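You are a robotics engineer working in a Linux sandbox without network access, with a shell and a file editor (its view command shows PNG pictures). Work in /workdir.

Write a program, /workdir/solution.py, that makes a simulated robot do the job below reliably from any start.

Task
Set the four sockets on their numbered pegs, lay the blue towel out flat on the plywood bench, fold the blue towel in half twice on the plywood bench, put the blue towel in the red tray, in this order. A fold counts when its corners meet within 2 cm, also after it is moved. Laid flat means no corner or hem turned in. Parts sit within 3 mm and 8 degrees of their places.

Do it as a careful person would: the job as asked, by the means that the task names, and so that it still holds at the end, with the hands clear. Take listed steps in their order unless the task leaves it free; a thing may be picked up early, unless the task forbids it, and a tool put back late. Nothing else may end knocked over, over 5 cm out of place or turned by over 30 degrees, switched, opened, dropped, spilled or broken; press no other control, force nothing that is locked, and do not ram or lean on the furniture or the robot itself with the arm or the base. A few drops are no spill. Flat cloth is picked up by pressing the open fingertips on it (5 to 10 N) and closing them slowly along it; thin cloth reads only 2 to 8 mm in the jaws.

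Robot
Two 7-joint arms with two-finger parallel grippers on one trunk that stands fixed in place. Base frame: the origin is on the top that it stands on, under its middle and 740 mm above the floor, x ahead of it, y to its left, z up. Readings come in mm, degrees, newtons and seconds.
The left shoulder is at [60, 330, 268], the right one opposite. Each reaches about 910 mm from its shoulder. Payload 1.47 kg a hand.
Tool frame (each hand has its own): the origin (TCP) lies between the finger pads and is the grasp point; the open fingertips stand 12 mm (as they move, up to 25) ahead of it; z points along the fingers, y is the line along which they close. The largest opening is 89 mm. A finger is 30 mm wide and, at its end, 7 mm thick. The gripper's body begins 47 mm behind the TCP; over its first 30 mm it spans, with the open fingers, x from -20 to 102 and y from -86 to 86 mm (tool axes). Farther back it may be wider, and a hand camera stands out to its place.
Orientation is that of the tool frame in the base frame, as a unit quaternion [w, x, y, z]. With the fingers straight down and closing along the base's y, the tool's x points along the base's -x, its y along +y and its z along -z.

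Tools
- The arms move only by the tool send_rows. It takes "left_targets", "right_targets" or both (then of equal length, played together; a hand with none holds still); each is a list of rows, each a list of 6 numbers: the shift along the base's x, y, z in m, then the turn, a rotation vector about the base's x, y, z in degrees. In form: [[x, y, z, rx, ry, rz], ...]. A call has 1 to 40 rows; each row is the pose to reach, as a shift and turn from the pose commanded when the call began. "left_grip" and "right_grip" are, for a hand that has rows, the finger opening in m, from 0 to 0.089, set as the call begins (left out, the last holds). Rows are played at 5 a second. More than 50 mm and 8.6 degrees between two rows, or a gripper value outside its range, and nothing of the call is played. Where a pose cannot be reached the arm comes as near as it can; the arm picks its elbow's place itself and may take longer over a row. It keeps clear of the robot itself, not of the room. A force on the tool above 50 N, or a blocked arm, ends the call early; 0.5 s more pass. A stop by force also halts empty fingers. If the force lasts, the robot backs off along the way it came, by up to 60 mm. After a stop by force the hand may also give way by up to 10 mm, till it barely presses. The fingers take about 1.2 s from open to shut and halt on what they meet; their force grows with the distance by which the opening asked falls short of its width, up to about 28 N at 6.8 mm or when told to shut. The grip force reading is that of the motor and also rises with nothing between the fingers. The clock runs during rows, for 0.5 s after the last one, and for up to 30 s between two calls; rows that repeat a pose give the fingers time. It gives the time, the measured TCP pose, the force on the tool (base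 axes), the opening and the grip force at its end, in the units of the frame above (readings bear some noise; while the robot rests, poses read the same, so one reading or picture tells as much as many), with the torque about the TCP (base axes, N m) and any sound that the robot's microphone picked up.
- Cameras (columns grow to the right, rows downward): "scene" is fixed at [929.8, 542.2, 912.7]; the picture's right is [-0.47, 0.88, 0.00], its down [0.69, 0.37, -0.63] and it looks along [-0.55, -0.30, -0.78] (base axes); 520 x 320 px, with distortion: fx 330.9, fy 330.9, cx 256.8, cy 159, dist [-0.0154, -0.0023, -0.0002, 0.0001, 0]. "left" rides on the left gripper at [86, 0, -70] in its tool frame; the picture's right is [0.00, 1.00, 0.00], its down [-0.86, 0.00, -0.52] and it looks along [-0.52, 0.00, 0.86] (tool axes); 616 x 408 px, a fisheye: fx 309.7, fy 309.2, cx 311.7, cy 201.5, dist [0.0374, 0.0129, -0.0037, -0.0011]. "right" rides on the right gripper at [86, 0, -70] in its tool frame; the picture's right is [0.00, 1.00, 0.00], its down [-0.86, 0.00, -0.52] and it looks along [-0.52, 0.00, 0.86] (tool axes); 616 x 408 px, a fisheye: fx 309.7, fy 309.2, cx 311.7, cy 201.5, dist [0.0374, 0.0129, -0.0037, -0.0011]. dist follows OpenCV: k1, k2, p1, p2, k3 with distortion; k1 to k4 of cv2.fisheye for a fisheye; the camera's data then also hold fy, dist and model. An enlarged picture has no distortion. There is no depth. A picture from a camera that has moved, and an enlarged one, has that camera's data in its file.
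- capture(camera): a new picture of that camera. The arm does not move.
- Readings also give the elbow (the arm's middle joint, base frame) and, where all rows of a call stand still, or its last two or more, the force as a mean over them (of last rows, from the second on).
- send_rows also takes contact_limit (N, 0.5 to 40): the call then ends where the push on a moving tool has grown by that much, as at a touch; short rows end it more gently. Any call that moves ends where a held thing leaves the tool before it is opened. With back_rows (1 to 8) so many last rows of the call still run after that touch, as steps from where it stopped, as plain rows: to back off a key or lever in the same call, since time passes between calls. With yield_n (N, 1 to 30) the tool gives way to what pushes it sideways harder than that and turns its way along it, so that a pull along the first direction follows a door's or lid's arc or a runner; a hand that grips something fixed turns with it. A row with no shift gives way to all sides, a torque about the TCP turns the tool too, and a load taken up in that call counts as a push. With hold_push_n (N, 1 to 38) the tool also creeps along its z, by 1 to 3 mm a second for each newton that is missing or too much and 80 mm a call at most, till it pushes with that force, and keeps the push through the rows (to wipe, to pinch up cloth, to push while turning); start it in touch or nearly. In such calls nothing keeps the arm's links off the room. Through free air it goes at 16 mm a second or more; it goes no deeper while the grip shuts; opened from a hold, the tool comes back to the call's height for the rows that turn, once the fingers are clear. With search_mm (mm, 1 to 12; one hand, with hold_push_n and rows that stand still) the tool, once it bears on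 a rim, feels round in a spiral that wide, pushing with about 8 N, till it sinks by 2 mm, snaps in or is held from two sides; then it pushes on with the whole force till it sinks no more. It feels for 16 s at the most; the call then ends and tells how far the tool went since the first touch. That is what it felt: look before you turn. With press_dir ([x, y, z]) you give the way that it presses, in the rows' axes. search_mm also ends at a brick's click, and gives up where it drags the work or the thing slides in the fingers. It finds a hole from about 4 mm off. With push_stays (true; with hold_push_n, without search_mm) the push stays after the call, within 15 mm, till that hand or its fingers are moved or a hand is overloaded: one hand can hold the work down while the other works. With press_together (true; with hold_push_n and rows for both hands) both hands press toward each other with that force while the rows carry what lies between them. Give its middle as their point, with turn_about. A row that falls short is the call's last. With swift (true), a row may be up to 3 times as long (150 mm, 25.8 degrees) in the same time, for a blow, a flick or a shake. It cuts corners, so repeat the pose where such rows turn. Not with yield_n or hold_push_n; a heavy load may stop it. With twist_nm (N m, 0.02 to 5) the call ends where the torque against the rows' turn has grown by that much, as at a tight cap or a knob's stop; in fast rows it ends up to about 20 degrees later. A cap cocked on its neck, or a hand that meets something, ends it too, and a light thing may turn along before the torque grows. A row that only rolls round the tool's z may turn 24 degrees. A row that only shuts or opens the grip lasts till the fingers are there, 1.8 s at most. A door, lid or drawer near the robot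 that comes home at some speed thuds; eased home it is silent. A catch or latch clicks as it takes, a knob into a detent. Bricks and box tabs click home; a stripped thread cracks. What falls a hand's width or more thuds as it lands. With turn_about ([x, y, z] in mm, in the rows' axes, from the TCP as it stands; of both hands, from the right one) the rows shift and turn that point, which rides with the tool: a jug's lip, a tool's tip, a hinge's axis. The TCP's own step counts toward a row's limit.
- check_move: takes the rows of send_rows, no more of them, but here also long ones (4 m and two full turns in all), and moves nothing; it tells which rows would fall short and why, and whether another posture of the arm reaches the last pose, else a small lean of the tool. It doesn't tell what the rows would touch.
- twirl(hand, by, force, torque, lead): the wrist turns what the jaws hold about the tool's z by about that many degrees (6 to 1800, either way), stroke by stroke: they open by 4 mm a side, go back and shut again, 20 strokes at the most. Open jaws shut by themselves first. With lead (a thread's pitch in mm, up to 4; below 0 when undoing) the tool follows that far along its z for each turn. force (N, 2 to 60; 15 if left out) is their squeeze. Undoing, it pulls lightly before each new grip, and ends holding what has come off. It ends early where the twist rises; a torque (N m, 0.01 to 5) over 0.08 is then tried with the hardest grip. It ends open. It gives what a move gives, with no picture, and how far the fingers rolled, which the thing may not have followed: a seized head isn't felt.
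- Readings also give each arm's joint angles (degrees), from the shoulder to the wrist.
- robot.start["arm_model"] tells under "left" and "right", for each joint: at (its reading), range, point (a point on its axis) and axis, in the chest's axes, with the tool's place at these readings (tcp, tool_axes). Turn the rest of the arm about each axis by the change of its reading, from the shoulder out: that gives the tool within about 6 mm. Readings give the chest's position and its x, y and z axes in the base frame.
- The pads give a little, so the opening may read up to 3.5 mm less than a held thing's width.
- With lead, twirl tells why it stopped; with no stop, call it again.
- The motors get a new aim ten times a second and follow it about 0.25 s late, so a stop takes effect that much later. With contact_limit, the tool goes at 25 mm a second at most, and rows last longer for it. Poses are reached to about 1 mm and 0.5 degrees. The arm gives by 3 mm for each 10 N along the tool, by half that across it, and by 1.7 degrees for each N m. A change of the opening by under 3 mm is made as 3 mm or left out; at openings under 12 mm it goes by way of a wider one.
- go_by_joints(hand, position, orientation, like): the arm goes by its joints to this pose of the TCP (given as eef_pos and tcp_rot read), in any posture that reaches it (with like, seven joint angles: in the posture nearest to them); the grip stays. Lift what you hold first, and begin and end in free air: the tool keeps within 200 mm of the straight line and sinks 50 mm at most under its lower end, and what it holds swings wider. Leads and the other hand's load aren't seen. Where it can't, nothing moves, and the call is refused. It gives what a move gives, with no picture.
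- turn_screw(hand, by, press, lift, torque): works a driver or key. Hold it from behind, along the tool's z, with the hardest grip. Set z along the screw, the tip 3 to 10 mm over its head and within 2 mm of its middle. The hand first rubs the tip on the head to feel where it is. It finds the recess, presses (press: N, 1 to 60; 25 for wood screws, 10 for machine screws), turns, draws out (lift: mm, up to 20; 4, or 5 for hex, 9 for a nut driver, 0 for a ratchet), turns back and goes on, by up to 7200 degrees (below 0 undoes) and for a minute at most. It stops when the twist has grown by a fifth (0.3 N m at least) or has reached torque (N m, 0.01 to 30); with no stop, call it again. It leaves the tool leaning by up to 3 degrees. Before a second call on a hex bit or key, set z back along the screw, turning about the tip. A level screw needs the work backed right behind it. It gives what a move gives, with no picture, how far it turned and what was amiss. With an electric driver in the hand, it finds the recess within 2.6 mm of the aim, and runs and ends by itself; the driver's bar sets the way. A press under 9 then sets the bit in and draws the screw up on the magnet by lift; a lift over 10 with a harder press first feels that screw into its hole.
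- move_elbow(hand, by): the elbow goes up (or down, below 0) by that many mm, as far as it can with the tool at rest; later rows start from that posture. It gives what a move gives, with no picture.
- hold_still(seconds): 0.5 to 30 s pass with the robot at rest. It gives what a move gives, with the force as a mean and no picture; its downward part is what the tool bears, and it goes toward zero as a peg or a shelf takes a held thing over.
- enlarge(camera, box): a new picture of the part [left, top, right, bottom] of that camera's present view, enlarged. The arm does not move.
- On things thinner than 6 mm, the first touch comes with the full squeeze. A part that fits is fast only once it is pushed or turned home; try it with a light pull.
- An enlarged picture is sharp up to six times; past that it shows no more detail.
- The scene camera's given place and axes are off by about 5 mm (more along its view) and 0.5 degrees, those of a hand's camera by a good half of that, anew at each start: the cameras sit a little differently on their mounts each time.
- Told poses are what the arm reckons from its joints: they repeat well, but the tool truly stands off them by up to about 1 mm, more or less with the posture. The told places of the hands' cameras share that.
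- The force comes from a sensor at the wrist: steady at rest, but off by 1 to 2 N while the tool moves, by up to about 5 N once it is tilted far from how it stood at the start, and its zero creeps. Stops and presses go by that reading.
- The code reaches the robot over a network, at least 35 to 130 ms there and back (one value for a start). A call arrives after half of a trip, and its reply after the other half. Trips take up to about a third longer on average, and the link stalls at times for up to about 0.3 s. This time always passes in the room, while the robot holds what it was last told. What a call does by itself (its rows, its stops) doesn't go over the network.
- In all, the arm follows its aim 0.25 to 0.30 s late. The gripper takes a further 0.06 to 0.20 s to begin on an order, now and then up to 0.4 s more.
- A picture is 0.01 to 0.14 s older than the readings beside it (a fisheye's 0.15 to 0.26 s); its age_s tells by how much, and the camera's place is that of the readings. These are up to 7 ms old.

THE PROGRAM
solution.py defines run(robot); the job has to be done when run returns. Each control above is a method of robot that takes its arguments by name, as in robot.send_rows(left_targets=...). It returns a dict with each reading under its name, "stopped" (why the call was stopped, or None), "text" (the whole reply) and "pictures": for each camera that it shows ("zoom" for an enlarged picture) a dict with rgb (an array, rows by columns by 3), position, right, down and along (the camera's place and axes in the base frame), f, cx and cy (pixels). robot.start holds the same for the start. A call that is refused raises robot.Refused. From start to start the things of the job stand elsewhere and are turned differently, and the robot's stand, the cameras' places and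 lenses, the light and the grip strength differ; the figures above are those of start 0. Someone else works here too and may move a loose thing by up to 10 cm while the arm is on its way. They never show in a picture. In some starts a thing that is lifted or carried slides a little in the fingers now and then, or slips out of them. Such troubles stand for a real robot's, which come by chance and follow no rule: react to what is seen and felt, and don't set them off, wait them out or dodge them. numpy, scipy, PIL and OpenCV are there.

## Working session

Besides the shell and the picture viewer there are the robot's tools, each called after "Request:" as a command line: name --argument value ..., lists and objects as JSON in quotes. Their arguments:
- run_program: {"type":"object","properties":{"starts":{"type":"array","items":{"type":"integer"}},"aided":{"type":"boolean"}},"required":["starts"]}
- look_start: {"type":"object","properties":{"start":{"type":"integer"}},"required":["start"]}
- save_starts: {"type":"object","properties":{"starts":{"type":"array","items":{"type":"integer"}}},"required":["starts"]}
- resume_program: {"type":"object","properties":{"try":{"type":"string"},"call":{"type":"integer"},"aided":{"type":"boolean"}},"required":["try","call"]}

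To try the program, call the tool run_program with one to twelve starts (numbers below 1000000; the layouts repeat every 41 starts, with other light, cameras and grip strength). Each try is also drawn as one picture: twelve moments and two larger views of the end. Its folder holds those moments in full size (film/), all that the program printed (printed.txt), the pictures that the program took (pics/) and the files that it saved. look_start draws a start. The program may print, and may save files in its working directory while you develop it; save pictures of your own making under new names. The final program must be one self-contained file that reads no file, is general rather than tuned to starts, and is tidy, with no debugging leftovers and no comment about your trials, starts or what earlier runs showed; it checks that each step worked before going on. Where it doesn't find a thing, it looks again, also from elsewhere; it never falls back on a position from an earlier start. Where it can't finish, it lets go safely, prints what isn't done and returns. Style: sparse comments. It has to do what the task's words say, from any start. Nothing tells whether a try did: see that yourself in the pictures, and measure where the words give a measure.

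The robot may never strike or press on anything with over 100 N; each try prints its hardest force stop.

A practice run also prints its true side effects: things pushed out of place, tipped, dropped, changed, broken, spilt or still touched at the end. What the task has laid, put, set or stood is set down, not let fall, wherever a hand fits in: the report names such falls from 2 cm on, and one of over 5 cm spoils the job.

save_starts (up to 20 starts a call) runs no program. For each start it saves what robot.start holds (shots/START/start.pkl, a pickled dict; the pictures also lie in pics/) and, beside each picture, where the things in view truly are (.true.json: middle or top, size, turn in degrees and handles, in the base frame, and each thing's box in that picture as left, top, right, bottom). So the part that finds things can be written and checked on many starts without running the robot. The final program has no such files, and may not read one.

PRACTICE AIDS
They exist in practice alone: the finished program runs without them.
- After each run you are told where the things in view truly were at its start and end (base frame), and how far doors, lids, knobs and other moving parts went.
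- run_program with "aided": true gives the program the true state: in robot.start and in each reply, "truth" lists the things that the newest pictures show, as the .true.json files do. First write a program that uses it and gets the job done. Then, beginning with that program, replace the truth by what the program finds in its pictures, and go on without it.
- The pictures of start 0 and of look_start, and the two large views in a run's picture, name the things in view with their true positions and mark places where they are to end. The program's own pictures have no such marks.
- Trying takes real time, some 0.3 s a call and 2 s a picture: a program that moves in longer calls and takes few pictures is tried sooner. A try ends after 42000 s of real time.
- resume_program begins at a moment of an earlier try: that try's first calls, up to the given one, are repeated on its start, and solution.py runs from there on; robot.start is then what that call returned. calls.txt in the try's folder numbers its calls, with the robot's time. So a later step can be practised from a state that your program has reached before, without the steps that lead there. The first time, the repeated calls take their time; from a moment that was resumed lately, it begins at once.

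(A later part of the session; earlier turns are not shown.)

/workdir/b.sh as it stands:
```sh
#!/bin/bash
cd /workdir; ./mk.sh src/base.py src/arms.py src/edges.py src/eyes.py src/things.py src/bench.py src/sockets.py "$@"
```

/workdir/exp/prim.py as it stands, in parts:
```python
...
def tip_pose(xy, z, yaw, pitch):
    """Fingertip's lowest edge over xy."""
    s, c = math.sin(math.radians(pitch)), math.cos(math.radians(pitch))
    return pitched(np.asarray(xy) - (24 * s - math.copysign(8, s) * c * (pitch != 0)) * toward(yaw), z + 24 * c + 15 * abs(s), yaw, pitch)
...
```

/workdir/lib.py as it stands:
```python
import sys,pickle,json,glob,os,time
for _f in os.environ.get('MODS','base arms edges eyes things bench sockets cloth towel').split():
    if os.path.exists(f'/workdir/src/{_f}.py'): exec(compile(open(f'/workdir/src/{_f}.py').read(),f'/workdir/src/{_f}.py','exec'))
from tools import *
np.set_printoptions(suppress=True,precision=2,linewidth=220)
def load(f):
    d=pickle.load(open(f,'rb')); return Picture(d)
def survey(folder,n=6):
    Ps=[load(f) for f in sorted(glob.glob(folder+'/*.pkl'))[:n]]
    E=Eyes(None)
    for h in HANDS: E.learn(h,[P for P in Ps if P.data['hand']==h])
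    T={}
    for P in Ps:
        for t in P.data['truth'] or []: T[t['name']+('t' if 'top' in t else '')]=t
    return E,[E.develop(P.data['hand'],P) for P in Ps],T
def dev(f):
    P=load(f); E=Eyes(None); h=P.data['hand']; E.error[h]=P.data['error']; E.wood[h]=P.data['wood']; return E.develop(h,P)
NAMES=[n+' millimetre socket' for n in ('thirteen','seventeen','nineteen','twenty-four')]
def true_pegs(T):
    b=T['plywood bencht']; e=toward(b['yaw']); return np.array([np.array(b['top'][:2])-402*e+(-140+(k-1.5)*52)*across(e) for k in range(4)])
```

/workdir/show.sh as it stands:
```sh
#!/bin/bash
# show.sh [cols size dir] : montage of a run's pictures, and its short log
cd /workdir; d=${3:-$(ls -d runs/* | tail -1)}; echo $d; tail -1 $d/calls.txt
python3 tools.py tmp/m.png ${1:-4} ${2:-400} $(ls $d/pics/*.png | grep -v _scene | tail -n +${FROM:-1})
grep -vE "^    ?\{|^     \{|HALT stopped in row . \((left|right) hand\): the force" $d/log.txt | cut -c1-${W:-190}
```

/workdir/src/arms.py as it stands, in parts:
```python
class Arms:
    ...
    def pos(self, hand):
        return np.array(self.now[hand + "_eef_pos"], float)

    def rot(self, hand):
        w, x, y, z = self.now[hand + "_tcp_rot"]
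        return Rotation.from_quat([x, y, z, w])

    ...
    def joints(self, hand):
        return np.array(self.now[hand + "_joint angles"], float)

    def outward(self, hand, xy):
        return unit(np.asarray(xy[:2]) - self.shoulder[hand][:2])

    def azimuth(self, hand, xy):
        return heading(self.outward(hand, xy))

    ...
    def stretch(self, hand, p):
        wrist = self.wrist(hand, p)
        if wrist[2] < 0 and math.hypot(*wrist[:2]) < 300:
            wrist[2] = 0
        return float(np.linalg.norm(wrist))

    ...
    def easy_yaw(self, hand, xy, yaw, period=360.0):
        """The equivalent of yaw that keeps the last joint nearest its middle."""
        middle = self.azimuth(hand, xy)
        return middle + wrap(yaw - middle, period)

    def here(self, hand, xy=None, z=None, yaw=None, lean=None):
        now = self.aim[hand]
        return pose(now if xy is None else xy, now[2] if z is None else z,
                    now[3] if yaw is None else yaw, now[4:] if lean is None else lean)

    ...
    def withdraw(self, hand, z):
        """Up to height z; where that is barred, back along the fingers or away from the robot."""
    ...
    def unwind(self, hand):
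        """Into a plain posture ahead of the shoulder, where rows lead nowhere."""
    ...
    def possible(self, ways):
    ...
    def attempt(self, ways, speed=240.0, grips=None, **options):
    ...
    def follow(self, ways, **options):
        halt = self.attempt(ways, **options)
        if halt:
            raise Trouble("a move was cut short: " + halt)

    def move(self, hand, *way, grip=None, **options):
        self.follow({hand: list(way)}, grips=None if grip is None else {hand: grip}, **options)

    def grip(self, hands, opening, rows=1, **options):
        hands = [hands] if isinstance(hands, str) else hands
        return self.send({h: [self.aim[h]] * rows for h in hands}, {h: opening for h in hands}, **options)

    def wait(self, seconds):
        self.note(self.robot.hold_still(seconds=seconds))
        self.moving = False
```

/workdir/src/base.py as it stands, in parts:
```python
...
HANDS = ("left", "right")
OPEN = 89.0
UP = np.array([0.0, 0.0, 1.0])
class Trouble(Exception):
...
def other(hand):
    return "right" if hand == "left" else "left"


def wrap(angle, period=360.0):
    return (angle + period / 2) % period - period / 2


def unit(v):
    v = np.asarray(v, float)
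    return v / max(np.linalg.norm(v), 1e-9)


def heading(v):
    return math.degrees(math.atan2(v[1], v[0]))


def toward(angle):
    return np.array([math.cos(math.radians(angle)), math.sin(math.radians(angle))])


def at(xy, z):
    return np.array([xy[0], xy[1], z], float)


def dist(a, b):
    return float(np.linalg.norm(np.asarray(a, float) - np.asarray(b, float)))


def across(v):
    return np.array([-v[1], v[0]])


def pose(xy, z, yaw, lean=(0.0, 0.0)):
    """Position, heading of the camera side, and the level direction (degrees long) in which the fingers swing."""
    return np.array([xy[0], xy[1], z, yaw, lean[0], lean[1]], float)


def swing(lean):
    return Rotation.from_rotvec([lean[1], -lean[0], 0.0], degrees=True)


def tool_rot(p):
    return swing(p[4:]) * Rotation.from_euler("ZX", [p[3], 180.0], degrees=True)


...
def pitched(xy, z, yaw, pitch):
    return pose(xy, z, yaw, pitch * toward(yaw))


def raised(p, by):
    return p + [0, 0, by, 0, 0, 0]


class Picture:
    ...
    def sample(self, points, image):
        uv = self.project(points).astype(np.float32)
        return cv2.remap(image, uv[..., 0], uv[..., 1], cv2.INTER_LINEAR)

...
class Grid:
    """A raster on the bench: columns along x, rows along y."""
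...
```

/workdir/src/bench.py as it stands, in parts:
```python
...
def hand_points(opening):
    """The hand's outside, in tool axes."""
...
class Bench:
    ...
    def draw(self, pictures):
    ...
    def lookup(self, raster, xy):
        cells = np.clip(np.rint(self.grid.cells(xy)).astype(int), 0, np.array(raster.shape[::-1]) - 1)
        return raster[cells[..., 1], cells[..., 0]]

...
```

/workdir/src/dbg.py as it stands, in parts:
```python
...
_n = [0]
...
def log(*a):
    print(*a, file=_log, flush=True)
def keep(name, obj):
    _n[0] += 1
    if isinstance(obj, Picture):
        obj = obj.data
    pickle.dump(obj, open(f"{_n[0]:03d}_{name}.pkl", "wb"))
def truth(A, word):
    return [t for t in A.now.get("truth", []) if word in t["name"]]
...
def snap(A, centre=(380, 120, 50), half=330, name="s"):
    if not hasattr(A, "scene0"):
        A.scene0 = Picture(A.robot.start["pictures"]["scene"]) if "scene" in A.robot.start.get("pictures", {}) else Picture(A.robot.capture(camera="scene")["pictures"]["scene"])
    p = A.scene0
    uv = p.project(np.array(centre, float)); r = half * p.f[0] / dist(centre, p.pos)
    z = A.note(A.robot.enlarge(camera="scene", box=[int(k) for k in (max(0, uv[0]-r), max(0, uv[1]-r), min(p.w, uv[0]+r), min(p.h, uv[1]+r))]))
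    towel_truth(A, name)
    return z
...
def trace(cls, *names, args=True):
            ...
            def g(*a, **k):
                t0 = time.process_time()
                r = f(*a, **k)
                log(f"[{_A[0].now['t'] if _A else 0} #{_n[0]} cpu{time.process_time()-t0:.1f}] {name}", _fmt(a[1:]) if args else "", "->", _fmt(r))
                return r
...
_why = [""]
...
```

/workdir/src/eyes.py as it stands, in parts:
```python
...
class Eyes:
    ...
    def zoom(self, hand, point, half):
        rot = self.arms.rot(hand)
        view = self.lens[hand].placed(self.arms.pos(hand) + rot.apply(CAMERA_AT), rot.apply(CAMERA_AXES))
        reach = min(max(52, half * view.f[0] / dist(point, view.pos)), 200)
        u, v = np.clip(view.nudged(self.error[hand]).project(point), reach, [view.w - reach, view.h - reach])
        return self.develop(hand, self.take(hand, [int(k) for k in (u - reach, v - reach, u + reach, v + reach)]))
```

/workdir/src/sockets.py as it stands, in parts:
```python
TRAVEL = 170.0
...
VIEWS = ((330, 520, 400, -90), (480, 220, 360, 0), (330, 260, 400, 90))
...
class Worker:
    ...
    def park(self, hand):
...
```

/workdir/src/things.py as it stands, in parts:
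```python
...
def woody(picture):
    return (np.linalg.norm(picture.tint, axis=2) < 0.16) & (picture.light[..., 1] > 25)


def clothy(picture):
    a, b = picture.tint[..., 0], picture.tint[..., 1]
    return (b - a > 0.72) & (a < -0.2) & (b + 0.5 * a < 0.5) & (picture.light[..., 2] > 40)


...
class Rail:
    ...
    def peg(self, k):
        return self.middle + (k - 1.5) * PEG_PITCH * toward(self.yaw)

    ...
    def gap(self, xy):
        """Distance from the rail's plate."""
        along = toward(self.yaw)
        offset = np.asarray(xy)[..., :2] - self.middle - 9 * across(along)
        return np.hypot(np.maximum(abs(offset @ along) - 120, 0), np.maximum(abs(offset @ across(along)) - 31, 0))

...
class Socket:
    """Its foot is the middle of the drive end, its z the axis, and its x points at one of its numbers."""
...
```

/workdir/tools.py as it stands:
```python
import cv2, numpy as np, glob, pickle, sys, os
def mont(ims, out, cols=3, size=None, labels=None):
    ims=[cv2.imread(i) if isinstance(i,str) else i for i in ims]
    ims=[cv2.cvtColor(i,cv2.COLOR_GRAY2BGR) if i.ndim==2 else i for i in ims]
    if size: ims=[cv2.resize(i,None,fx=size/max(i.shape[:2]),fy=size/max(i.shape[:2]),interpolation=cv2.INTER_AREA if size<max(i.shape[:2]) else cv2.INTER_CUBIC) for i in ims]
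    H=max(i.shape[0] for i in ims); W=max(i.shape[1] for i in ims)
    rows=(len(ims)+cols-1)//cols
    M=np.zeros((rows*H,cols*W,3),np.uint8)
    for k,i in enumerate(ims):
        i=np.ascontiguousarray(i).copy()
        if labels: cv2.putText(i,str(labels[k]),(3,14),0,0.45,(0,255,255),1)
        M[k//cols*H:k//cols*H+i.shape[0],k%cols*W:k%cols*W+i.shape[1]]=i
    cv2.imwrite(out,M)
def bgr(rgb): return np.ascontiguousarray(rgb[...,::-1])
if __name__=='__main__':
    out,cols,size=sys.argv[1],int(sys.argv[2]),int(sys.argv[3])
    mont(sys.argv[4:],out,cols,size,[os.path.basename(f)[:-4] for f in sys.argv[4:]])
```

Request:
resume_program --try "026_start17" --call 160 --aided true

```text
start 17: the program crashed; ended at 303 s after 42 calls; force stops 0; side effects: none; picture: runs/032_start17/film.png
truly, at the start (base frame, mm): thirteen millimetre socket middle [343.0, -196.0, 19.0], turned -128.0 degrees; seventeen millimetre socket middle [368.0, -134.0, 19.0], turned 174.0 degrees; nineteen millimetre socket middle [84.0, -220.0, 19.0], turned 65.0 degrees; twenty-four millimetre socket middle [267.0, -134.0, 19.0], turned -107.0 degrees; blue towel middle [312.0, 106.0, 16.0], its own corners [[297.0, 49.0, 1.0], [398.0, 173.0, 1.0], [345.0, 195.0, 23.0], [218.0, 18.0, 1.0]], 24% lying open; plywood bench top [150.0, 100.0, 0.0], turned 90.0 degrees; red tray top [301.0, 484.0, 4.0], turned 102.0 degrees
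truly, at the end (base frame, mm): thirteen millimetre socket middle [369.0, -302.0, 31.0], turned -180.0 degrees; seventeen millimetre socket middle [316.0, -302.0, 31.0], turned 179.0 degrees; nineteen millimetre socket middle [265.0, -302.0, 31.0], turned 0.0 degrees; twenty-four millimetre socket middle [213.0, -302.0, 31.0], turned -90.0 degrees; blue towel middle [330.0, 1.0, 1.0], its own corners [[164.0, -207.0, 1.0], [211.0, 234.0, 1.0], [488.0, 211.0, 1.0], [453.0, -231.0, 13.0]], 98% lying open; plywood bench top [150.0, 100.0, 0.0], turned 90.0 degrees; red tray top [301.0, 484.0, 4.0], turned 102.0 degrees; red tray middle [301.0, 484.0, 15.0], turned 102.0 degrees
Traceback (most recent call last):
  File "solution.py", line 1419, in run
    A.move(h, pose(xy - 0 * d, 50, yaw)); shot(A, h, name + "_held", A.pos(h) - [0, 0, 20], 45); log(A.width(h)); A.wait(3)
    ~~~~~~^^^^^^^^^^^^^^^^^^^^^^^^^^^^^^
  File "solution.py", line 367, in move
    self.follow({hand: list(way)}, grips=None if grip is None else {hand: grip}, **options)
    ~~~~~~~~~~~^^^^^^^^^^^^^^^^^^^^^^^^^^^^^^^^^^^^^^^^^^^^^^^^^^^^^^^^^^^^^^^^^^^^^^^^^^^^
  File "solution.py", line 364, in follow
    raise Trouble("a move was cut short: " + halt)
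<run_path>.Trouble: a move was cut short: stopped in row 1 (left hand): the held thing left the tool; the commanded pose is now the measured one
```

```bash
cd /workdir && FROM=3 ./show.sh 6 260
```

```text
runs/032_start17
202 303.1 s send_rows
s towel [[150, -224, 1], [193, 215, 1], [475, 198, 1], [438, -248, 13]] 0.98 16.0
edge45_held towel [[160, -221, 1], [193, 218, 1], [473, 168, 1], [450, -236, 13]] 0.95 34.0
2.8
edge45 towel [[160, -221, 1], [193, 218, 1], [476, 197, 1], [450, -236, 13]] 0.97 14.0
edge45 edges 434 284 524
diag42_held towel [[160, -217, 1], [200, 223, 1], [471, 183, 13], [450, -236, 13]] 0.96 24.0
1.1
diag42 towel [[160, -217, 1], [200, 223, 1], [483, 202, 1], [450, -236, 13]] 0.98 14.0
diag42 edges 439 284 529
across30_held towel [[159, -213, 1], [214, 230, 1], [457, 204, 7], [449, -237, 13]] 0.96 34.0
2.5
across30 towel [[159, -213, 1], [214, 230, 1], [482, 205, 1], [449, -237, 13]] 0.97 14.0
across30 edges 443 269 528
   HALT stopped in row 1 (left hand): the held thing left the tool; the commanded pose is now the measured one   l t 303.1 [465.3 193.   46.3] [-49.  -0.  -0.] F [ 0.1  0.1 -0.2] w 6.4 0.0 q
```

View /workdir/tmp/m.png

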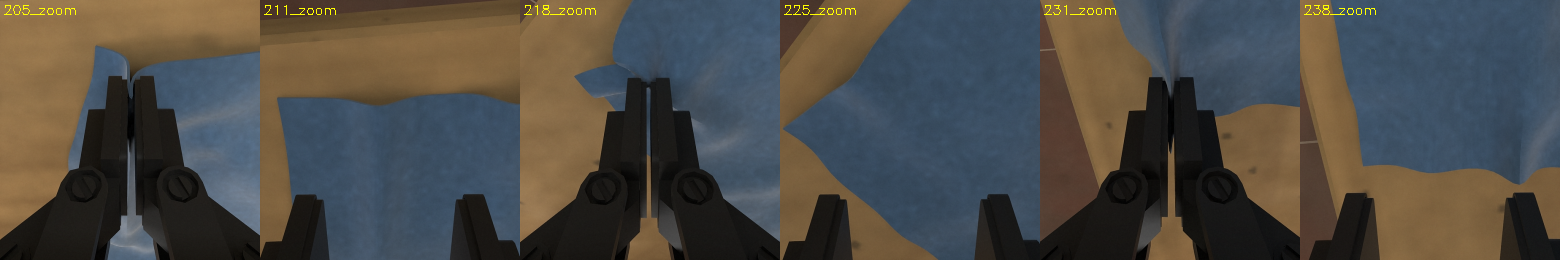

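```bash
cd /workdir && cat > exp/e18.py <<'E'
def run(robot):
    W = Worker(robot); A = W.arms
    A.follow({L: [pose((330, 300), 220, 30)], R: [pose((330, -300), 220, -30)]})
    import builtins
    global log
    lg = log; log = lambda *a: None
    for mid in ((330, 30), (300, -220)):
      for phi in (90, 45, 135, 0, 180):
        row = []
        for sep in (116, 150, 190, 266):
            res = "-"
            for lean in (0, 10, 20, 30, 40):
                e = toward(phi); g = {}
                for h, s in ((L, 1), (R, -1)):
                    xy = np.array(mid) + s * e * sep / 2
                    g[h] = tip_pose(xy, 0, A.easy_yaw(h, xy, heading(s * e)), -lean)
                if A.possible({h: [raised(g[h], 190), g[h]] for h in HANDS}):
                    res = lean; break
            row.append(res)
        lg(mid, phi, row, _why[0][:50])
E
./b.sh src/dbg.py exp/prim.py exp/e18.py
```

```text
(no output)
```

Request:
resume_program --try "026_start17" --call 160 --aided true

```text
start 17: the program ran to its end; ended at 251 s after 149 calls; force stops 0; side effects: none; picture: runs/033_start17/film.png
truly, at the start (base frame, mm): thirteen millimetre socket middle [343.0, -196.0, 19.0], turned -128.0 degrees; seventeen millimetre socket middle [368.0, -134.0, 19.0], turned 174.0 degrees; nineteen millimetre socket middle [84.0, -220.0, 19.0], turned 65.0 degrees; twenty-four millimetre socket middle [267.0, -134.0, 19.0], turned -107.0 degrees; blue towel middle [312.0, 106.0, 16.0], its own corners [[297.0, 49.0, 1.0], [398.0, 173.0, 1.0], [345.0, 195.0, 23.0], [218.0, 18.0, 1.0]], 24% lying open; plywood bench top [150.0, 100.0, 0.0], turned 90.0 degrees; red tray top [301.0, 484.0, 4.0], turned 102.0 degrees
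truly, at the end (base frame, mm): thirteen millimetre socket middle [369.0, -302.0, 31.0], turned -180.0 degrees; seventeen millimetre socket middle [316.0, -302.0, 31.0], turned 179.0 degrees; nineteen millimetre socket middle [265.0, -302.0, 31.0], turned 0.0 degrees; twenty-four millimetre socket middle [213.0, -302.0, 31.0], turned -90.0 degrees; blue towel middle [313.0, -17.0, 1.0], its own corners [[150.0, -224.0, 1.0], [193.0, 215.0, 1.0], [475.0, 198.0, 1.0], [438.0, -248.0, 13.0]], 98% lying open; plywood bench top [150.0, 100.0, 0.0], turned 90.0 degrees; red tray top [301.0, 484.0, 4.0], turned 102.0 degrees; red tray middle [301.0, 484.0, 15.0], turned 102.0 degrees
```

```bash
cd /workdir && cat $(ls -d runs/* | tail -1)/log.txt
```

```text
(330, 30) 90 [0, 0, 0, 0] every row is in reach
(330, 30) 45 ['-', '-', '-', '-'] row 6: the arm would meet the robot's body; short 
(330, 30) 135 [0, 0, 0, '-'] row 5: the arm would meet the robot's body; short 
(330, 30) 0 ['-', '-', '-', '-'] row 5: the arm would meet the robot's body; short 
(330, 30) 180 ['-', '-', '-', '-'] row 5: joint 2, 7 at its end (1 is at the shoulder
(300, -220) 90 [0, 0, 0, 0] every row is in reach
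(300, -220) 45 [0, 0, '-', '-'] row 3: the arm would meet the robot's body; short 
(300, -220) 135 ['-', '-', '-', '-'] row 5: joint 7 at its end (1 is at the shoulder); 
(300, -220) 0 ['-', '-', '-', '-'] row 5: the arm is stretched; short by 78.0 mm and 
(300, -220) 180 ['-', '-', '-', '-'] row 4: the arm would meet the other arm; short by 
```

```bash
cd /workdir && cat > exp/e18.py <<'E'
def run(robot):
    W = Worker(robot); A = W.arms
    global log
    lg = log; log = lambda *a: None
    home = {L: [pose((330, 300), 220, 30)], R: [pose((330, -300), 220, -30)]}
    def g(mid, phi, sep, lean):
        e = toward(phi)
        return {h: tip_pose(np.array(mid) + s * e * sep / 2, 110, A.easy_yaw(h, mid, heading(s * e)), -lean) for h, s in ((L, 1), (R, -1))}
    for mid, phi, lean in (((330, 30), 90, 0), ((330, 30), 90, 25), ((330, 30), 45, 0), ((330, 30), 45, 25), ((330, 30), 135, 0), ((330, 30), 135, 25), ((350, 30), 15, 0),((350, 30), 15, 20)):
        A.attempt(home)
        a, b = g(mid, phi, 300, lean), g(mid, phi, 100, lean)
        r = A.attempt({h: [a[h]] for h in HANDS})
        ok = A.possible({h: [b[h]] for h in HANDS}); w = _why[0]
        r2 = A.attempt({h: [b[h]] for h in HANDS}, speed=80)
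        tips = [A.pos(h) + A.rot(h).apply([0, 0, 24]) for h in HANDS]
        lg(mid, phi, lean, r, "|", ok, w[:60], "|", r2, round(dist(*tips)), A.joints(L).round(), A.joints(R).round())
        A.attempt({h: [a[h]] for h in HANDS})
E
./b.sh src/dbg.py exp/prim.py exp/e18.py
```

```text
(no output)
```

Request:
resume_program --try "026_start17" --call 160 --aided true

```text
start 17: the program ran to its end; ended at 359 s after 51 calls; force stops 0; side effects: none; picture: runs/034_start17/film.png
truly, at the start (base frame, mm): thirteen millimetre socket middle [343.0, -196.0, 19.0], turned -128.0 degrees; seventeen millimetre socket middle [368.0, -134.0, 19.0], turned 174.0 degrees; nineteen millimetre socket middle [84.0, -220.0, 19.0], turned 65.0 degrees; twenty-four millimetre socket middle [267.0, -134.0, 19.0], turned -107.0 degrees; blue towel middle [312.0, 106.0, 16.0], its own corners [[297.0, 49.0, 1.0], [398.0, 173.0, 1.0], [345.0, 195.0, 23.0], [218.0, 18.0, 1.0]], 24% lying open; plywood bench top [150.0, 100.0, 0.0], turned 90.0 degrees; red tray top [301.0, 484.0, 4.0], turned 102.0 degrees
truly, at the end (base frame, mm): thirteen millimetre socket middle [369.0, -302.0, 31.0], turned -180.0 degrees; seventeen millimetre socket middle [316.0, -302.0, 31.0], turned 179.0 degrees; nineteen millimetre socket middle [265.0, -302.0, 31.0], turned 0.0 degrees; twenty-four millimetre socket middle [213.0, -302.0, 31.0], turned -90.0 degrees; blue towel middle [313.0, -17.0, 1.0], its own corners [[150.0, -224.0, 1.0], [193.0, 215.0, 1.0], [475.0, 198.0, 1.0], [438.0, -248.0, 13.0]], 98% lying open; plywood bench top [150.0, 100.0, 0.0], turned 90.0 degrees; red tray top [301.0, 484.0, 4.0], turned 102.0 degrees
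```

```bash
cd /workdir && cat $(ls -d runs/* | tail -1)/log.txt
```

```text
(330, 30) 90 0 None | True every row is in reach | None 105 [  6. -15.  36. 147.  14.  46. 121.] [-30. -16.  77. 138.  23.  48. 121.]
(330, 30) 90 25 None | True every row is in reach | None 84 [ 20. -20.  16. 156.  46.  37.  89.] [ -1. -16.  44. 149.  54.  37.  91.]
(330, 30) 45 0 None | True every row is in reach | None 106 [ 19.  -5.  21. 138.   4.  46.  82.] [  70.   -6.  -15.  141.   -2.   44. -169.]
(330, 30) 45 25 None | True every row is in reach | None 84 [ 20.   0.   9. 134.  29.  57.  56.] [  67.  -17.  -16.  160.  -30.   14. -147.]
(330, 30) 135 0 None | True every row is in reach | None 106 [  97.  -23.  -49.  149.  -24.   48. -159.] [  0.   4.  46. 130.  -3.  47.  93.]
(330, 30) 135 25 None | True every row is in reach | None 84 [ 120.  -89.  -70.  162.  -92.   82. -121.] [  3.   7.  34. 128.  26.  54.  64.]
(350, 30) 15 0 None | True every row is in reach | None 107 [-37.  14.  78. 129. -17.  50.  68.] [  54.   -2.    1.  136.   -1.   45. -139.]
(350, 30) 15 20 None | True every row is in reach | None 85 [-31.  30.  72. 117. -13.  65.  63.] [  49.   -9.   10.  148.  -26.   29. -115.]
```

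```bash
cd /workdir && cat > src/cloth.py <<'E'
LONG, SHORT = 450.0, 300.0


class Tip:
    """A corner of an outline, from the stretch of outline round it."""

    def __init__(self, stretch):
        self.xy = stretch[len(stretch) // 2]
        arms = stretch[len(stretch) // 2 + 4:], stretch[:len(stretch) // 2 - 3][::-1]
        self.sides = [unit(arm[-8:].mean(0) - arm[:8].mean(0)) for arm in arms]
        self.inward = unit(self.sides[0] + self.sides[1])
        self.angle = (heading(self.sides[1]) - heading(self.sides[0])) % 360
        self.flaw = abs(self.angle - 90) / 4 + max(
            np.abs((arm - self.xy) @ across(side)).max() for arm, side in zip(arms, self.sides))


class Sheet:
    """The towel's outline as seen from above, counter-clockwise in steps of 2 mm."""

    def __init__(self, bench, pictures, near, z=2.0, half=480, step=2.0):
        grid = Grid(near, half, step)
        points = grid.points(z)
        blue, best = np.zeros(grid.shape, np.float32), np.zeros(grid.shape)
        for picture in pictures:
            cloth = clothy(picture)
            clear = cv2.morphologyEx((cloth | woody(picture)).astype(np.uint8), cv2.MORPH_CLOSE, np.ones((7, 7)))
            clear[:235 if picture.model == "fisheye" else None] = 1
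            weight = (picture.sample(points, clear.astype(np.float32)) > 0.99) / np.linalg.norm(points - picture.pos, axis=2)
            blue = np.where(weight > best, picture.sample(points, cloth.astype(np.float32)), blue)
            best = np.maximum(best, weight)
        mask = (blue > 0.5) & ~bench.lookup(bench.wall, points)
        mask = cv2.morphologyEx(mask.astype(np.uint8), cv2.MORPH_CLOSE, np.ones((3, 3)))
        contours = cv2.findContours(mask, cv2.RETR_EXTERNAL, cv2.CHAIN_APPROX_NONE)[0]
        contours = [c for c in contours if cv2.contourArea(c) * step ** 2 > 1200 and bench.lookup(bench.top, grid.xy(c)).any()]
        if not contours:
            raise Trouble("the towel is not in sight")
        contour = max(contours, key=cv2.contourArea)[::-1, 0]
        hidden = cv2.dilate((best == 0).astype(np.uint8), np.ones((5, 5)), borderValue=1)[contour[:, 1], contour[:, 0]]
        self.hidden = grid.xy(contour[hidden > 0])
        line = ndimage.gaussian_filter1d(grid.xy(contour), 1.0, axis=0, mode="wrap")
        line = np.r_[line, line[:1]]
        run = np.r_[0, np.cumsum(np.linalg.norm(np.diff(line, axis=0), axis=1))]
        self.line = np.column_stack([np.interp(np.arange(0, run[-1], 2), run, v) for v in line.T])
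        self.polygon = self.line.astype(np.float32)
        self.area = cv2.contourArea(self.polygon)
        box = cv2.boxPoints(cv2.minAreaRect(self.polygon)).astype(float)
        self.box = box if dist(box[0], box[1]) > dist(box[1], box[2]) else np.roll(box, 1, 0)
        self.middle, self.axis = box.mean(0), unit(self.box[1] - self.box[0])

        a, b = (np.roll(self.line, k, 0) - self.line for k in (-14, 14))
        angles = (np.arctan2(b[:, 1], b[:, 0]) - np.arctan2(a[:, 1], a[:, 0])) % (2 * math.pi)
        sharp = (angles == ndimage.minimum_filter1d(angles, 21, mode="wrap")) & (angles < 2.45)
        self.tips = [Tip(self.line.take(range(i - 30, i + 31), 0, mode="wrap")) for i in np.flatnonzero(sharp)]

    def depth(self, xy):
        """How far inside the outline a point lies."""
        return cv2.pointPolygonTest(self.polygon, (float(xy[0]), float(xy[1])), True)

    def tip_near(self, xy, within):
        tip = min(self.tips, key=lambda t: dist(t.xy, xy), default=None)
        if tip is None or dist(tip.xy, xy) > within:
            raise Trouble("the towel does not lie as expected")
        return tip

    def corners(self):
        """The points of the outline that reach farthest into the corners of its box."""
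        ways = [unit(unit(c - self.box[i - 1]) + unit(c - self.box[i - 3])) for i, c in enumerate(self.box)]
        return np.array([self.line[np.argmax(self.line @ way)] for way in ways])

    def misfit(self, length, width):
        """By how much the outline departs from a rectangle of this size."""
        corners = self.corners()
        ideal = (np.array([-1, 1, 1, -1]) * length + 1j * np.array([-1, -1, 1, 1]) * width) / 2
        seen = (corners - corners.mean(0)) @ [1, 1j]
        turn = (seen * ideal.conj()).sum()
        turn /= abs(turn)
        local = (self.line - corners.mean(0)) @ [1, 1j] / turn
        rim = np.maximum(abs(local.real) - length / 2, abs(local.imag) - width / 2)
        return float(max(np.abs(seen - ideal * turn).max(), np.abs(rim).max()))
E
cat > src/towel.py <<'E'
HOVER = 150.0
PINCH_OPENING = 36.0


def on_tips(xy, z, yaw, lean):
    """The pose that has the shut fingertips at this place."""
    p = pose(xy, z, yaw, lean)
    p[:3] += swing(p[4:]).apply(24 * UP)
    return p


def tips_of(p):
    return p[:3] - swing(p[4:]).apply(24 * UP)


class ClothHands:
    """Pinching, hanging and laying, with the choice of where."""

    def __init__(self, worker):
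        self.worker, self.arms, self.eyes, self.bench = worker, worker.arms, worker.eyes, worker.bench
        self.holding = set()

    def map_room(self):
        bench = self.bench
        xy = bench.grid.points()[..., :2]
        free = bench.top & ~bench.tray & (bench.rail.gap(xy) > 0) & (np.linalg.norm(xy, axis=2) > 55)
        for hand in HANDS:
            free &= np.linalg.norm(xy - self.arms.shoulder[hand][:2], axis=2) > 68
        self.room = (ndimage.distance_transform_edt(free) - ndimage.distance_transform_edt(~free)) * bench.grid.step
        cells = xy[::4, ::4][self.room[::4, ::4] > 10]
        self.cells = cells[self.awkward("left", cells) + self.awkward("right", cells) < 40]
        self.centre = self.cells[np.argmax(bench.lookup(self.room, self.cells))]

    def cramped(self, xy, margin):
        return (np.maximum(0, margin - self.bench.lookup(self.room, xy)) / 10) ** 2

    def awkward(self, hand, xy):
        """A quick guess at the strain of working at these places."""
        own, apart = (np.linalg.norm(xy - self.arms.shoulder[h][:2], axis=-1) for h in (hand, other(hand)))
        return ((np.maximum(0, 300 - own) / 45) ** 2 + (np.maximum(0, own - 540) / 55) ** 2
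                + (np.maximum(0, 300 - apart) / 30) ** 2 + (np.maximum(0, 130 - xy[..., 0]) / 30) ** 2)

    def awkward_pair(self, a, b):
        sine = (a - b)[..., 1] / np.linalg.norm(a - b, axis=-1)
        return np.minimum(self.awkward("left", a) + self.awkward("right", b) + 2 * (1 - sine) ** 4,
                          self.awkward("left", b) + self.awkward("right", a) + 2 * (1 + sine) ** 4)

    def aloft(self, hand, xy, z, yaw):
        """The fingertips at this place, as nearly down as the arm's length allows."""
        out = self.arms.outward(hand, xy)
        sense = 1 if self.arms.stretch(hand, on_tips(xy, z, yaw, (0, 0))) > 400 else -1
        for lean in range(0, 64, 3):
            p = on_tips(xy, max(z, 7 + lean / 4), yaw, sense * lean * out)
            if 190 < self.arms.stretch(hand, p) < 610:
                break
        return p

    def toil(self, hand, p, opening=PINCH_OPENING):
        """The strain of a pose; without bound where the hand would touch something other than the bench."""
        points = p[:3] + tool_rot(p).apply(hand_points(opening))
        height = self.bench.height(points[:, :2], margin=6, cloth=0)
        return math.inf if ((height > 0) & (points[:, 2] < height + 5)).any() else self.arms.strain(hand, p)

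    def clash(self, poses):
        a, b = (p[:3] + tool_rot(p).apply(hand_points(PINCH_OPENING)) for p in poses)
        return (max(0, 60 - np.linalg.norm(a[:, None] - b, axis=2).min()) / 12) ** 2

    def pinches(self, hand, xy, closing):
        options = []
        for turn, pitch in itertools.product((90, -90), (0, -12, -24, 12, 24)):
            yaw = self.arms.easy_yaw(hand, xy, closing + turn)
            p = on_tips(xy + np.sign(pitch) * 8 * toward(yaw), abs(pitch) / 4, yaw, pitch * toward(yaw))
            options.append((self.toil(hand, p) + abs(pitch) / 15, p))
        return sorted((o for o in options if o[0] < math.inf), key=lambda o: o[0])

    def hover(self, p):
        return raised(p, HOVER - p[2])

    def approach(self, grips):
        """Brings the hands, one after the other, over their pinches if the way down is open."""
        arms = self.arms
        for order in itertools.permutations(grips):
            ways = {hand: [arms.aim[hand]] for hand in grips}
            for hand in order:
                for p in arms.way(hand, self.hover(grips[hand]), TRAVEL):
                    for h in grips:
                        ways[h].append(p if h == hand else ways[h][-1])
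            if arms.possible({h: ways[h] + [grips[h]] for h in grips}):
                for hand in order:
                    arms.move(hand, *arms.way(hand, self.hover(grips[hand]), TRAVEL), grip=PINCH_OPENING)
                return True
        return False

    def glance(self, hand, near):
        return Sheet(self.bench, [self.eyes.look(hand)], near, half=300, step=1.0)

    def pinch(self, hand, p, thinnest=0.7):
        arms = self.arms
        arms.move(hand, self.hover(p), raised(p, 16))
        if not arms.attempt({hand: [raised(p, -5)]}, contact_limit=4):
            raise Trouble("the fingers met nothing")
        self.holding.add(hand)
        arms.grip(hand, 0, rows=2, hold_push_n=7, press_dir=[0, 0, -1])
        if arms.width(hand) < thinnest:
            raise Trouble("the pinch is empty")

    def take(self, options):
        """Each option is a cost and, hand by hand, a pose and a function that tells from a glance how far to shift it."""
        for _, grips in sorted(options, key=lambda o: o[0])[:8]:
            if self.approach({hand: p for hand, (p, _) in grips.items()}):
                for hand, (p, shift) in grips.items():
                    self.pinch(hand, p + np.r_[shift(self.glance(hand, p)), 0, 0, 0, 0])
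                return next(iter(grips)) if len(grips) == 1 else None
        raise Trouble("the towel is out of reach")

    def pairings(self, first, second):
        """Options for taking two spots, each a place, a closing direction and a shift function."""
        for a, b in ((first, second), (second, first)):
            crossing = 2 * (1 - unit(a[0] - b[0])[1]) ** 4
            for (cost, p), (more, q) in itertools.product(self.pinches("left", *a[:2]), self.pinches("right", *b[:2])):
                yield cost + more + crossing + self.clash((p, q)), {"left": (p, a[2]), "right": (q, b[2])}

    def line(self):
        """Middle, heading and length of the line from the right fingertips to the left."""
        a, b = (tips_of(self.arms.aim[hand])[:2] for hand in HANDS)
        return (a + b) / 2, 90 + wrap(heading(a - b) - 90), dist(a, b)

    def abreast(self, stations, turns):
        """Way points of both hands; a station is a line's middle, heading, length and height."""
        return {hand: [self.aloft(hand, middle + self.worker.side(hand) * span / 2 * toward(angle), z, angle + turns[hand])
                       for middle, angle, span, z in stations] for hand in HANDS}

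    def lay_places(self, shape, span, hang, onward):
        """Where to lay a hanging sheet: cost, middle and heading of the held line, direction of travel."""
        rim = np.concatenate([np.linspace(a, b, 6) for a, b in zip(shape, np.roll(shape, 1, 0))])
        places = []
        for angle, side in itertools.product(range(0, 181, 10), (1, -1)):
            e = toward(angle)
            n = side * across(e)

            def place(s, t):
                return self.cells + s * e - t * n

            cost = np.max([self.cramped(place(s, t), 30) + self.cramped(place(s, t + 45), 0) / 4 for s, t in rim], 0)
            cost += self.awkward("left", place(span / 2, 0)) + self.awkward("right", place(-span / 2, 0))
            cost += 2 * (1 - e[1]) ** 4 + onward(place, side)
            for _ in range(2):
                best = int(np.argmin(cost))
                places.append((cost[best], self.cells[best], angle, n))
                cost = cost + 99 * (np.linalg.norm(self.cells - self.cells[best], axis=1) < 35)
        return sorted(places, key=lambda p: p[0])

    def lay(self, shape, span, hang, onward, least=0.0):
        """Lifts what both hands hold, pulls it taut and draws it down on the bench. Gives the held line and the way it went.

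        shape is its outline along and behind the held line. Where it is shorter than least, it stays aloft."""
        arms = self.arms
        start, heading_now, length = self.line()
        slack = min(length, span) - 12
        turns = {hand: arms.aim[hand][3] - heading_now for hand in HANDS}
        height = np.mean([tips_of(arms.aim[hand])[2] for hand in HANDS])

        def rising(end, angle, n):
            top = end - (hang + 45) * n
            return [(start + s * s * (top - start), heading_now + s * s * (angle - heading_now), slack,
                     height + min(1, 1.4 * s) * (hang + 30 - height)) for s in np.linspace(0, 1, 6)[1 + (height > 50):]]

        def sinking(end, angle, n, taut):
            steps = ((hang + 5, hang - 5), (0.66 * hang - 8, 0.66 * hang), (0.33 * hang - 4, 0.33 * hang + 3), (0, 7))
            return [(end - back * n, angle, taut, z) for back, z in steps]

        options = []
        for cost, *place in self.lay_places(shape, span, hang, onward)[:16]:
            ways = self.abreast(rising(*place) + sinking(*place, span), turns)
            strain = sum(max(self.toil(hand, p) for p in ways[hand][-5:]) for hand in HANDS)
            options.append((cost + strain + abs(place[1] - heading_now) / 60, place, ways))
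        for cost, place, ways in sorted(options, key=lambda o: o[0]):
            if cost < math.inf and arms.possible(ways):
                break
        else:
            raise Trouble("there is no room for the towel")
        arms.follow(self.abreast(rising(*place), turns), speed=140)
        wide = (*rising(*place)[-1][:2], span + 30, hang + 30)
        arms.attempt(self.abreast([wide], turns), contact_limit=1.5)
        taut = self.line()[2]
        if min(arms.width(hand) for hand in HANDS) < 0.7:
            raise Trouble("the towel slipped")
        if taut < least:
            return None
        arms.follow(self.abreast(sinking(*place, taut - 2), turns), speed=110)
        self.release()
        return place

    def release(self):
        hands, self.holding = list(self.holding), set()
        self.arms.grip(hands, 30)
        self.arms.attempt({hand: [raised(self.arms.aim[hand], 100)] for hand in hands})

    def trail(self, hand):
        """Hangs the towel from one hand, lays its lowest corner on the bench and takes that with the other."""
        arms, free = self.arms, other(hand)
        self.worker.park(free)
        options = []
        for angle in range(0, 360, 15):
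            d = toward(angle)
            cost = sum(self.cramped(self.cells + t * d, room) for t, room in ((-60, 50), (0, 80), (150, 70), (220, 0)))
            cost += self.awkward(free, self.cells) + self.awkward(hand, self.cells + 220 * d) / 3
            cost += 3 * (1 - self.worker.side(hand) * d[1]) ** 2
            cost += (np.maximum(0, np.linalg.norm(self.cells - 60 * d - arms.shoulder[hand][:2], axis=1) - 400) / 60) ** 2
            tail = self.cells[np.argmin(cost)]
            yaw = arms.easy_yaw(hand, tail + 220 * d, angle + 90, 180)
            now = tips_of(arms.aim[hand])
            way = [self.aloft(hand, now, max(now[2], 200), arms.aim[hand][3])]
            way += [self.aloft(hand, tail + t * d, z, yaw) for t, z in ((-60, 525), (0, 480), (110, 390), (220, 300))]
            options.append((cost.min() + max(arms.strain(hand, p) for p in way[1:]) / 3, tail, d, way))
        for cost, tail, d, way in sorted(options, key=lambda o: o[0])[:8]:
            if arms.possible({hand: way}):
                break
        else:
            raise Trouble("there is no room for the towel")
        arms.move(hand, *way[:2], speed=200)
        arms.wait(1)
        arms.move(hand, *way[2:], speed=130)
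        for _, p in self.pinches(free, tail + 20 * d, heading(d)):
            if self.approach({free: p}):
                break
        sheet = self.glance(free, tail)
        tip = min((t for t in sheet.tips if min([99] + [dist(t.xy, xy) for xy in sheet.hidden]) > 10),
                  key=lambda t: t.xy @ d, default=None)
        if tip is None:
            raise Trouble("the towel's end is not in sight")
        self.take(self.corner_options(tip, (free,)))

    def corner_spot(self, tip, offset, closing):
        return tip.xy + offset, closing, lambda sheet: sheet.tip_near(tip.xy, 25).xy - tip.xy

    def corner_options(self, tip, hands=HANDS):
        for hand, turn in itertools.product(hands, (0, 30, -30, 60, -60)):
            xy, closing, shift = self.corner_spot(tip, 38 * tip.inward, heading(tip.inward) + turn)
            for cost, p in self.pinches(hand, xy, closing)[:2]:
                yield cost + abs(turn) / 20, {hand: (p, shift)}

    def let_go(self):
        """Puts down whatever is still held, in the open."""
        arms = self.arms
        held = [hand for hand in self.holding if arms.width(hand) > 0.4 and arms.pos(hand)[2] > 45]
        if held:
            shift = self.centre - np.mean([arms.aim[hand][:2] for hand in held], 0)
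            yaws = {h: arms.aim[h][3] + arms.azimuth(h, arms.aim[h][:2] + shift) - arms.azimuth(h, arms.aim[h])
                    if len(held) == 1 else arms.aim[h][3] for h in held}
            for z in (None, 60):
                arms.attempt({h: [self.aloft(h, arms.aim[h][:2] + shift * (z is None), z or max(arms.aim[h][2], 200), yaws[h])]
                              for h in held}, speed=150)
        if self.holding:
            self.release()
        for hand in HANDS:
            arms.withdraw(hand, HOVER)
E
cat > src/folder.py <<'E'
class TowelFolder:
    def __init__(self, worker):
        self.worker, self.arms, self.eyes, self.bench = worker, worker.arms, worker.eyes, worker.bench
        self.hands = ClothHands(worker)
        self.folds = 0

    def begin(self):
        self.bench.draw(self.worker.survey(VIEWS))
        self.hands.map_room()
        cells = np.argwhere(self.bench.cloth)[:, ::-1]
        self.near = self.bench.grid.xy(cells.mean(0)) if len(cells) else self.hands.centre
        self.axis = toward(90)

    def overhead(self, xy, z):
        arms, options = self.arms, []
        for hand, yaw in itertools.product(HANDS, range(-180, 180, 15)):
            p = pitched(xy - 63 * toward(yaw), z, arms.easy_yaw(hand, xy, yaw), 16)
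            cost = arms.strain(hand, p) + 6 * (toward(yaw) @ self.axis) ** 2 + dist(arms.aim[hand][:2], xy) / 400
            options.append((cost, hand, p))
        for cost, hand, p in sorted(options, key=lambda o: o[0])[:10]:
            self.worker.park(other(hand))
            way = [arms.here(hand, z=max(arms.aim[hand][2], TRAVEL)), p]
            if cost < math.inf and arms.possible({hand: way}):
                arms.move(hand, *way, grip=OPEN)
                self.eye = hand
                return self.eyes.look(hand)
        for hand in HANDS:
            arms.unwind(hand)
        raise Trouble("no view of the towel")

    def look(self):
        pictures, xy = [], self.near
        for _ in range(4):
            pictures.append(self.overhead(xy, 400 - 60 * self.folds))
            sheet = Sheet(self.bench, pictures, self.near)
            self.near, self.axis = sheet.middle, sheet.axis
            if not len(sheet.hidden):
                break
            xy = (sheet.middle + sheet.hidden[len(sheet.hidden) // 2]) / 2
        return sheet

    def laid(self, place, hang):
        self.near, self.axis = place[0] - hang / 2 * place[2], toward(place[1])

    def gather(self, sheet):
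        """From a heap to a towel that is doubled along its diagonal."""
        hands = self.hands
        reach = max(dist(t.xy, sheet.middle) for t in sheet.tips)
        hand = hands.take((cost + min(tip.flaw, 20) + (reach - dist(tip.xy, sheet.middle)) / 8, grips)
                          for tip in sheet.tips for cost, grips in hands.corner_options(tip))

        def onward(place, _):
            return sum(hands.awkward_pair(place(s * 235, 10), place(-s * 100, 215)) for s in (1, -1)) / 2

        for _ in range(3):
            hands.trail(hand)
            place = hands.lay([(260, 0), (104, 250), (-104, 250), (-260, 0)], 455, 250, onward, least=415)
            if place:
                return self.laid(place, 250)
            self.arms.grip(hand, 30)
            hands.holding.remove(hand)
            hand = other(hand)
        raise Trouble("no two opposite corners were found")

    def spread(self, a, b):
        """Lays the towel out from the two ends of a long hem."""
        hands = self.hands
        spots = []
        for tip, far in ((a, b), (b, a)):
            along = unit(far.xy - tip.xy)
            if tip.angle > 75:
                along = max(tip.sides, key=lambda side: side @ along)
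                offset = 45 * along + 12 * across(along) * np.sign(across(along) @ tip.inward)
            else:
                offset = 38 * tip.inward
            spots.append(hands.corner_spot(tip, offset, heading(along)))
        hands.take(hands.pairings(*spots))
        body = np.sign(across(toward(hands.line()[1])) @ (a.inward + b.inward))

        def onward(place, side):
            return (hands.awkward_pair(place(0, 5), place(0, 270)) + 3 * (side == body)
                    + hands.awkward_pair(place(180, 275), place(-180, 275)) / 6)

        shape = [(225, -12), (225, 288), (-225, 288), (-225, -12)]
        self.laid(hands.lay(shape, 345, 280, onward), 280)

    def fold(self, sheet):
        """Lifts the towel by the line across its length and lays the two halves down together."""
        hands, corners = self.hands, sheet.corners()
        length, width = ((LONG, SHORT), (SHORT, LONG / 2))[self.folds]
        sides = corners.reshape(2, 2, 2)
        middles = sides.mean(1)
        spots = []
        for ends, middle, far in zip(sides, middles, middles[::-1]):
            def shift(seen, ends=ends, middle=middle):
                return np.mean([seen.tip_near(xy, 15).xy for xy in ends], 0) - middle

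            spots.append((middle + 18 * unit(far - middle), heading(far - middle) + 90, shift))
        hands.take(hands.pairings(*spots))
        hang = length / 2 - 12
        if self.folds:
            hem = -np.sign(toward(hands.line()[1]) @ self.creases[0])

        def onward(place, _):
            if not self.folds:
                return hands.awkward_pair(place(0, 10), place(0, hang - 10))
            stack = place(hem * (width / 2 - 27), hang - 20)
            return hands.awkward(self.tray_hand(), stack)

        shape = [(width / 2, -10), (width / 2, hang), (-width / 2, hang), (-width / 2, -10)]
        place = hands.lay(shape, width - 36, hang, onward)
        self.laid(place, hang)
        self.axis = toward(place[1])
        self.creases = [place[2]] if not self.folds else [place[2], -hem * toward(place[1])]
        self.folds += 1

    def tray_hand(self):
        cells = self.bench.grid.xy(np.argwhere(self.bench.tray)[::20, ::-1])
        return min(HANDS, key=lambda hand: self.hands.awkward(hand, cells).mean())
E
cat > src/dbg2.py <<'E'
def gaps(A, tag=""):
    if not truth(A, "towel"): return
    C = corners(A); log(tag, "T", C.astype(int).tolist(), truth(A, "towel")[0]["lies_open"], truth(A, "towel")[0]["top_z"], "01,23,03,12,02,13:", [round(dist(C[i], C[j])) for i, j in ((0, 1), (2, 3), (0, 3), (1, 2), (0, 2), (1, 3))])
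_f0 = _fmt
def _fmt(v):
    if isinstance(v, Tip): return f"Tip({v.xy.round()} a{v.angle:.0f} f{v.flaw:.0f})"
    if isinstance(v, Sheet): return f"Sheet(area {v.area / 1350:.1f} box {dist(*v.box[:2]):.0f}x{dist(*v.box[1:3]):.0f} hid {len(v.hidden)} {' '.join(_fmt(t)[3:] for t in v.tips)})"
    return _f0(v)
_look = TowelFolder.look
def _look2(self):
    s = _look(self); log(f"[{self.arms.now['t']} #{_n[0]}] LOOK", _fmt(s), "misfit", [round(s.misfit(*d)) for d in ((450, 300), (300, 225), (225, 150))]); gaps(self.arms); return s
TowelFolder.look = _look2
SNAP = [True]
def _snapper(cls, name, z=80):
    f = cls.__dict__[name]
    def g(self, *a, **k):
        r = f(self, *a, **k)
        if SNAP[0]: snap(self.arms, (*self.centre, z), 380)
        return r
    setattr(cls, name, g)
trace(ClothHands, "lay", "take", "trail", args=False)
_snapper(ClothHands, "take")
def start_towel(robot):
    W = Worker(robot); B = W.bench; F = TowelFolder(W)
    for h in HANDS: W.arms.withdraw(h, 120)
    sv = W.survey
    def survey(views):
        P = sv(views)
        if B.rail is None:
            b = [t for t in W.arms.now["truth"] if "bench" in t["name"]][0]; e = toward(b["yaw"])
            B.rail = Rail(np.array(b["top"][:2]) - 402 * e - 140 * across(e), b["yaw"] + 90)
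            B.sockets = {k: Socket(k, at(B.rail.peg(k), 12)) for k in range(4)}
        return P
    W.survey = survey
    F.begin()
    return F
E
cat > t.sh <<'E'
#!/bin/bash
cd /workdir; ./b.sh src/cloth.py src/towel.py src/folder.py src/dbg.py src/dbg2.py "$@"
E
chmod +x t.sh
cat > exp/e20.py <<'E'
def run(robot):
    F = start_towel(robot); A = F.arms
    F.gather(F.look())
    s = F.look()
    C = corners(A)
    for y in (0, 90):
        keep("m", F.eyes.zoom(F.eye, at(s.middle, 0), 130 + y))
E
./t.sh exp/e20.py; sed -i 's/cloth towel/cloth towel folder/' lib.py
```

```text
(no output)
```

Request:
resume_program --try "029_start0" --call 113 --aided true

```text
start 0: the program crashed; ended at 256 s after 66 calls; force stops 0; side effects: shop towel is still touched; picture: runs/035_start0/film.png
truly, at the start (base frame, mm): thirteen millimetre socket middle [221.0, 5.0, 19.0], turned 171.0 degrees; seventeen millimetre socket middle [188.0, -43.0, 19.0], turned -121.0 degrees; nineteen millimetre socket middle [294.0, -32.0, 19.0], turned 137.0 degrees; twenty-four millimetre socket middle [128.0, 136.0, 19.0], turned -59.0 degrees; blue towel middle [443.0, 139.0, 16.0], its own corners [[408.0, 83.0, 1.0], [549.0, 162.0, 1.0], [514.0, 208.0, 23.0], [303.0, 75.0, 1.0]], 28% lying open; plywood bench top [318.0, 247.0, 0.0], turned 45.0 degrees; red tray top [542.0, 450.0, 4.0], turned 56.0 degrees; red tray middle [542.0, 450.0, 15.0], turned 56.0 degrees
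truly, at the end (base frame, mm): thirteen millimetre socket middle [189.0, -191.0, 31.0], turned 135.0 degrees; seventeen millimetre socket middle [151.0, -154.0, 31.0], turned -135.0 degrees; nineteen millimetre socket middle [115.0, -117.0, 31.0], turned 136.0 degrees; twenty-four millimetre socket middle [78.0, -81.0, 31.0], turned -46.0 degrees; blue towel middle [340.0, -194.0, 108.0], its own corners [[246.0, -165.0, 12.0], [380.0, -226.0, 227.0], [365.0, -210.0, 41.0], [285.0, -139.0, 7.0]], 18% lying open; plywood bench top [318.0, 247.0, 0.0], turned 45.0 degrees; red tray top [542.0, 450.0, 4.0], turned 56.0 degrees
Traceback (most recent call last):
  File "solution.py", line 1850, in run
    F.gather(F.look())
    ~~~~~~~~^^^^^^^^^^
  File "solution.py", line 1656, in gather
    place = hands.lay([(260, 0), (104, 250), (-104, 250), (-260, 0)], 455, 250, onward, least=415)
  File "solution.py", line 1774, in g
    r = f(*a, **k)
  File "solution.py", line 1521, in lay
    raise Trouble("there is no room for the towel")
<run_path>.Trouble: there is no room for the towel
```

```bash
cd /workdir && cat > show.sh <<'E'
#!/bin/bash
# show.sh [cols size dir] : montage of a run's pictures (own: from pkl), and its short log
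cd /workdir; d=${3:-$(ls -d runs/* | tail -1)}; echo $d; tail -1 $d/calls.txt
python3 tools.py tmp/m.png ${1:-4} ${2:-400} $(ls $d/pics/*.png | grep -v _scene | tail -n +${FROM:-1} | head -${MAX:-24})
grep -vE "^    ?\{|^     \{|HALT stopped in row .{1,3} \((left|right) hand\): the force on the tool changed|^s towel" $d/log.txt | uniq | cut -c1-${W:-190} | tail -${TAIL:-45}
E
FROM=8 ./show.sh 5 320
```

```text
runs/035_start0
179 255.8 s enlarge
[169.0 #7] LOOK Sheet(area 27.1 box 248x215 hid 0 ([500.  69.] a123 f16) ([565. 201.] a82 f10) ([425. 234.] a118 f15) ([287.  65.] a100 f5)) misfit [192, 107, 66]
 T [[408, 83, 1], [549, 162, 1], [514, 208, 23], [303, 75, 1]] 0.28 53.0 01,23,03,12,02,13: [162, 250, 105, 62, 165, 261]
[182.8 #8 cpu0.2] take  -> left
[206.9 #10 cpu0.2] take  -> right
[206.9 #10 cpu0.3] trail  -> None
[218.5 #10 cpu0.2] lay  -> None
   impossible {'left': '[ 214.1  -74.1   24.  -135.    -0.    -0. ]'} row 5: the arm would meet the robot's body; short by 43.0 mm and 71.0 
[255.8 #12 cpu0.2] take  -> left
[255.8 #12 cpu0.4] trail  -> None
```

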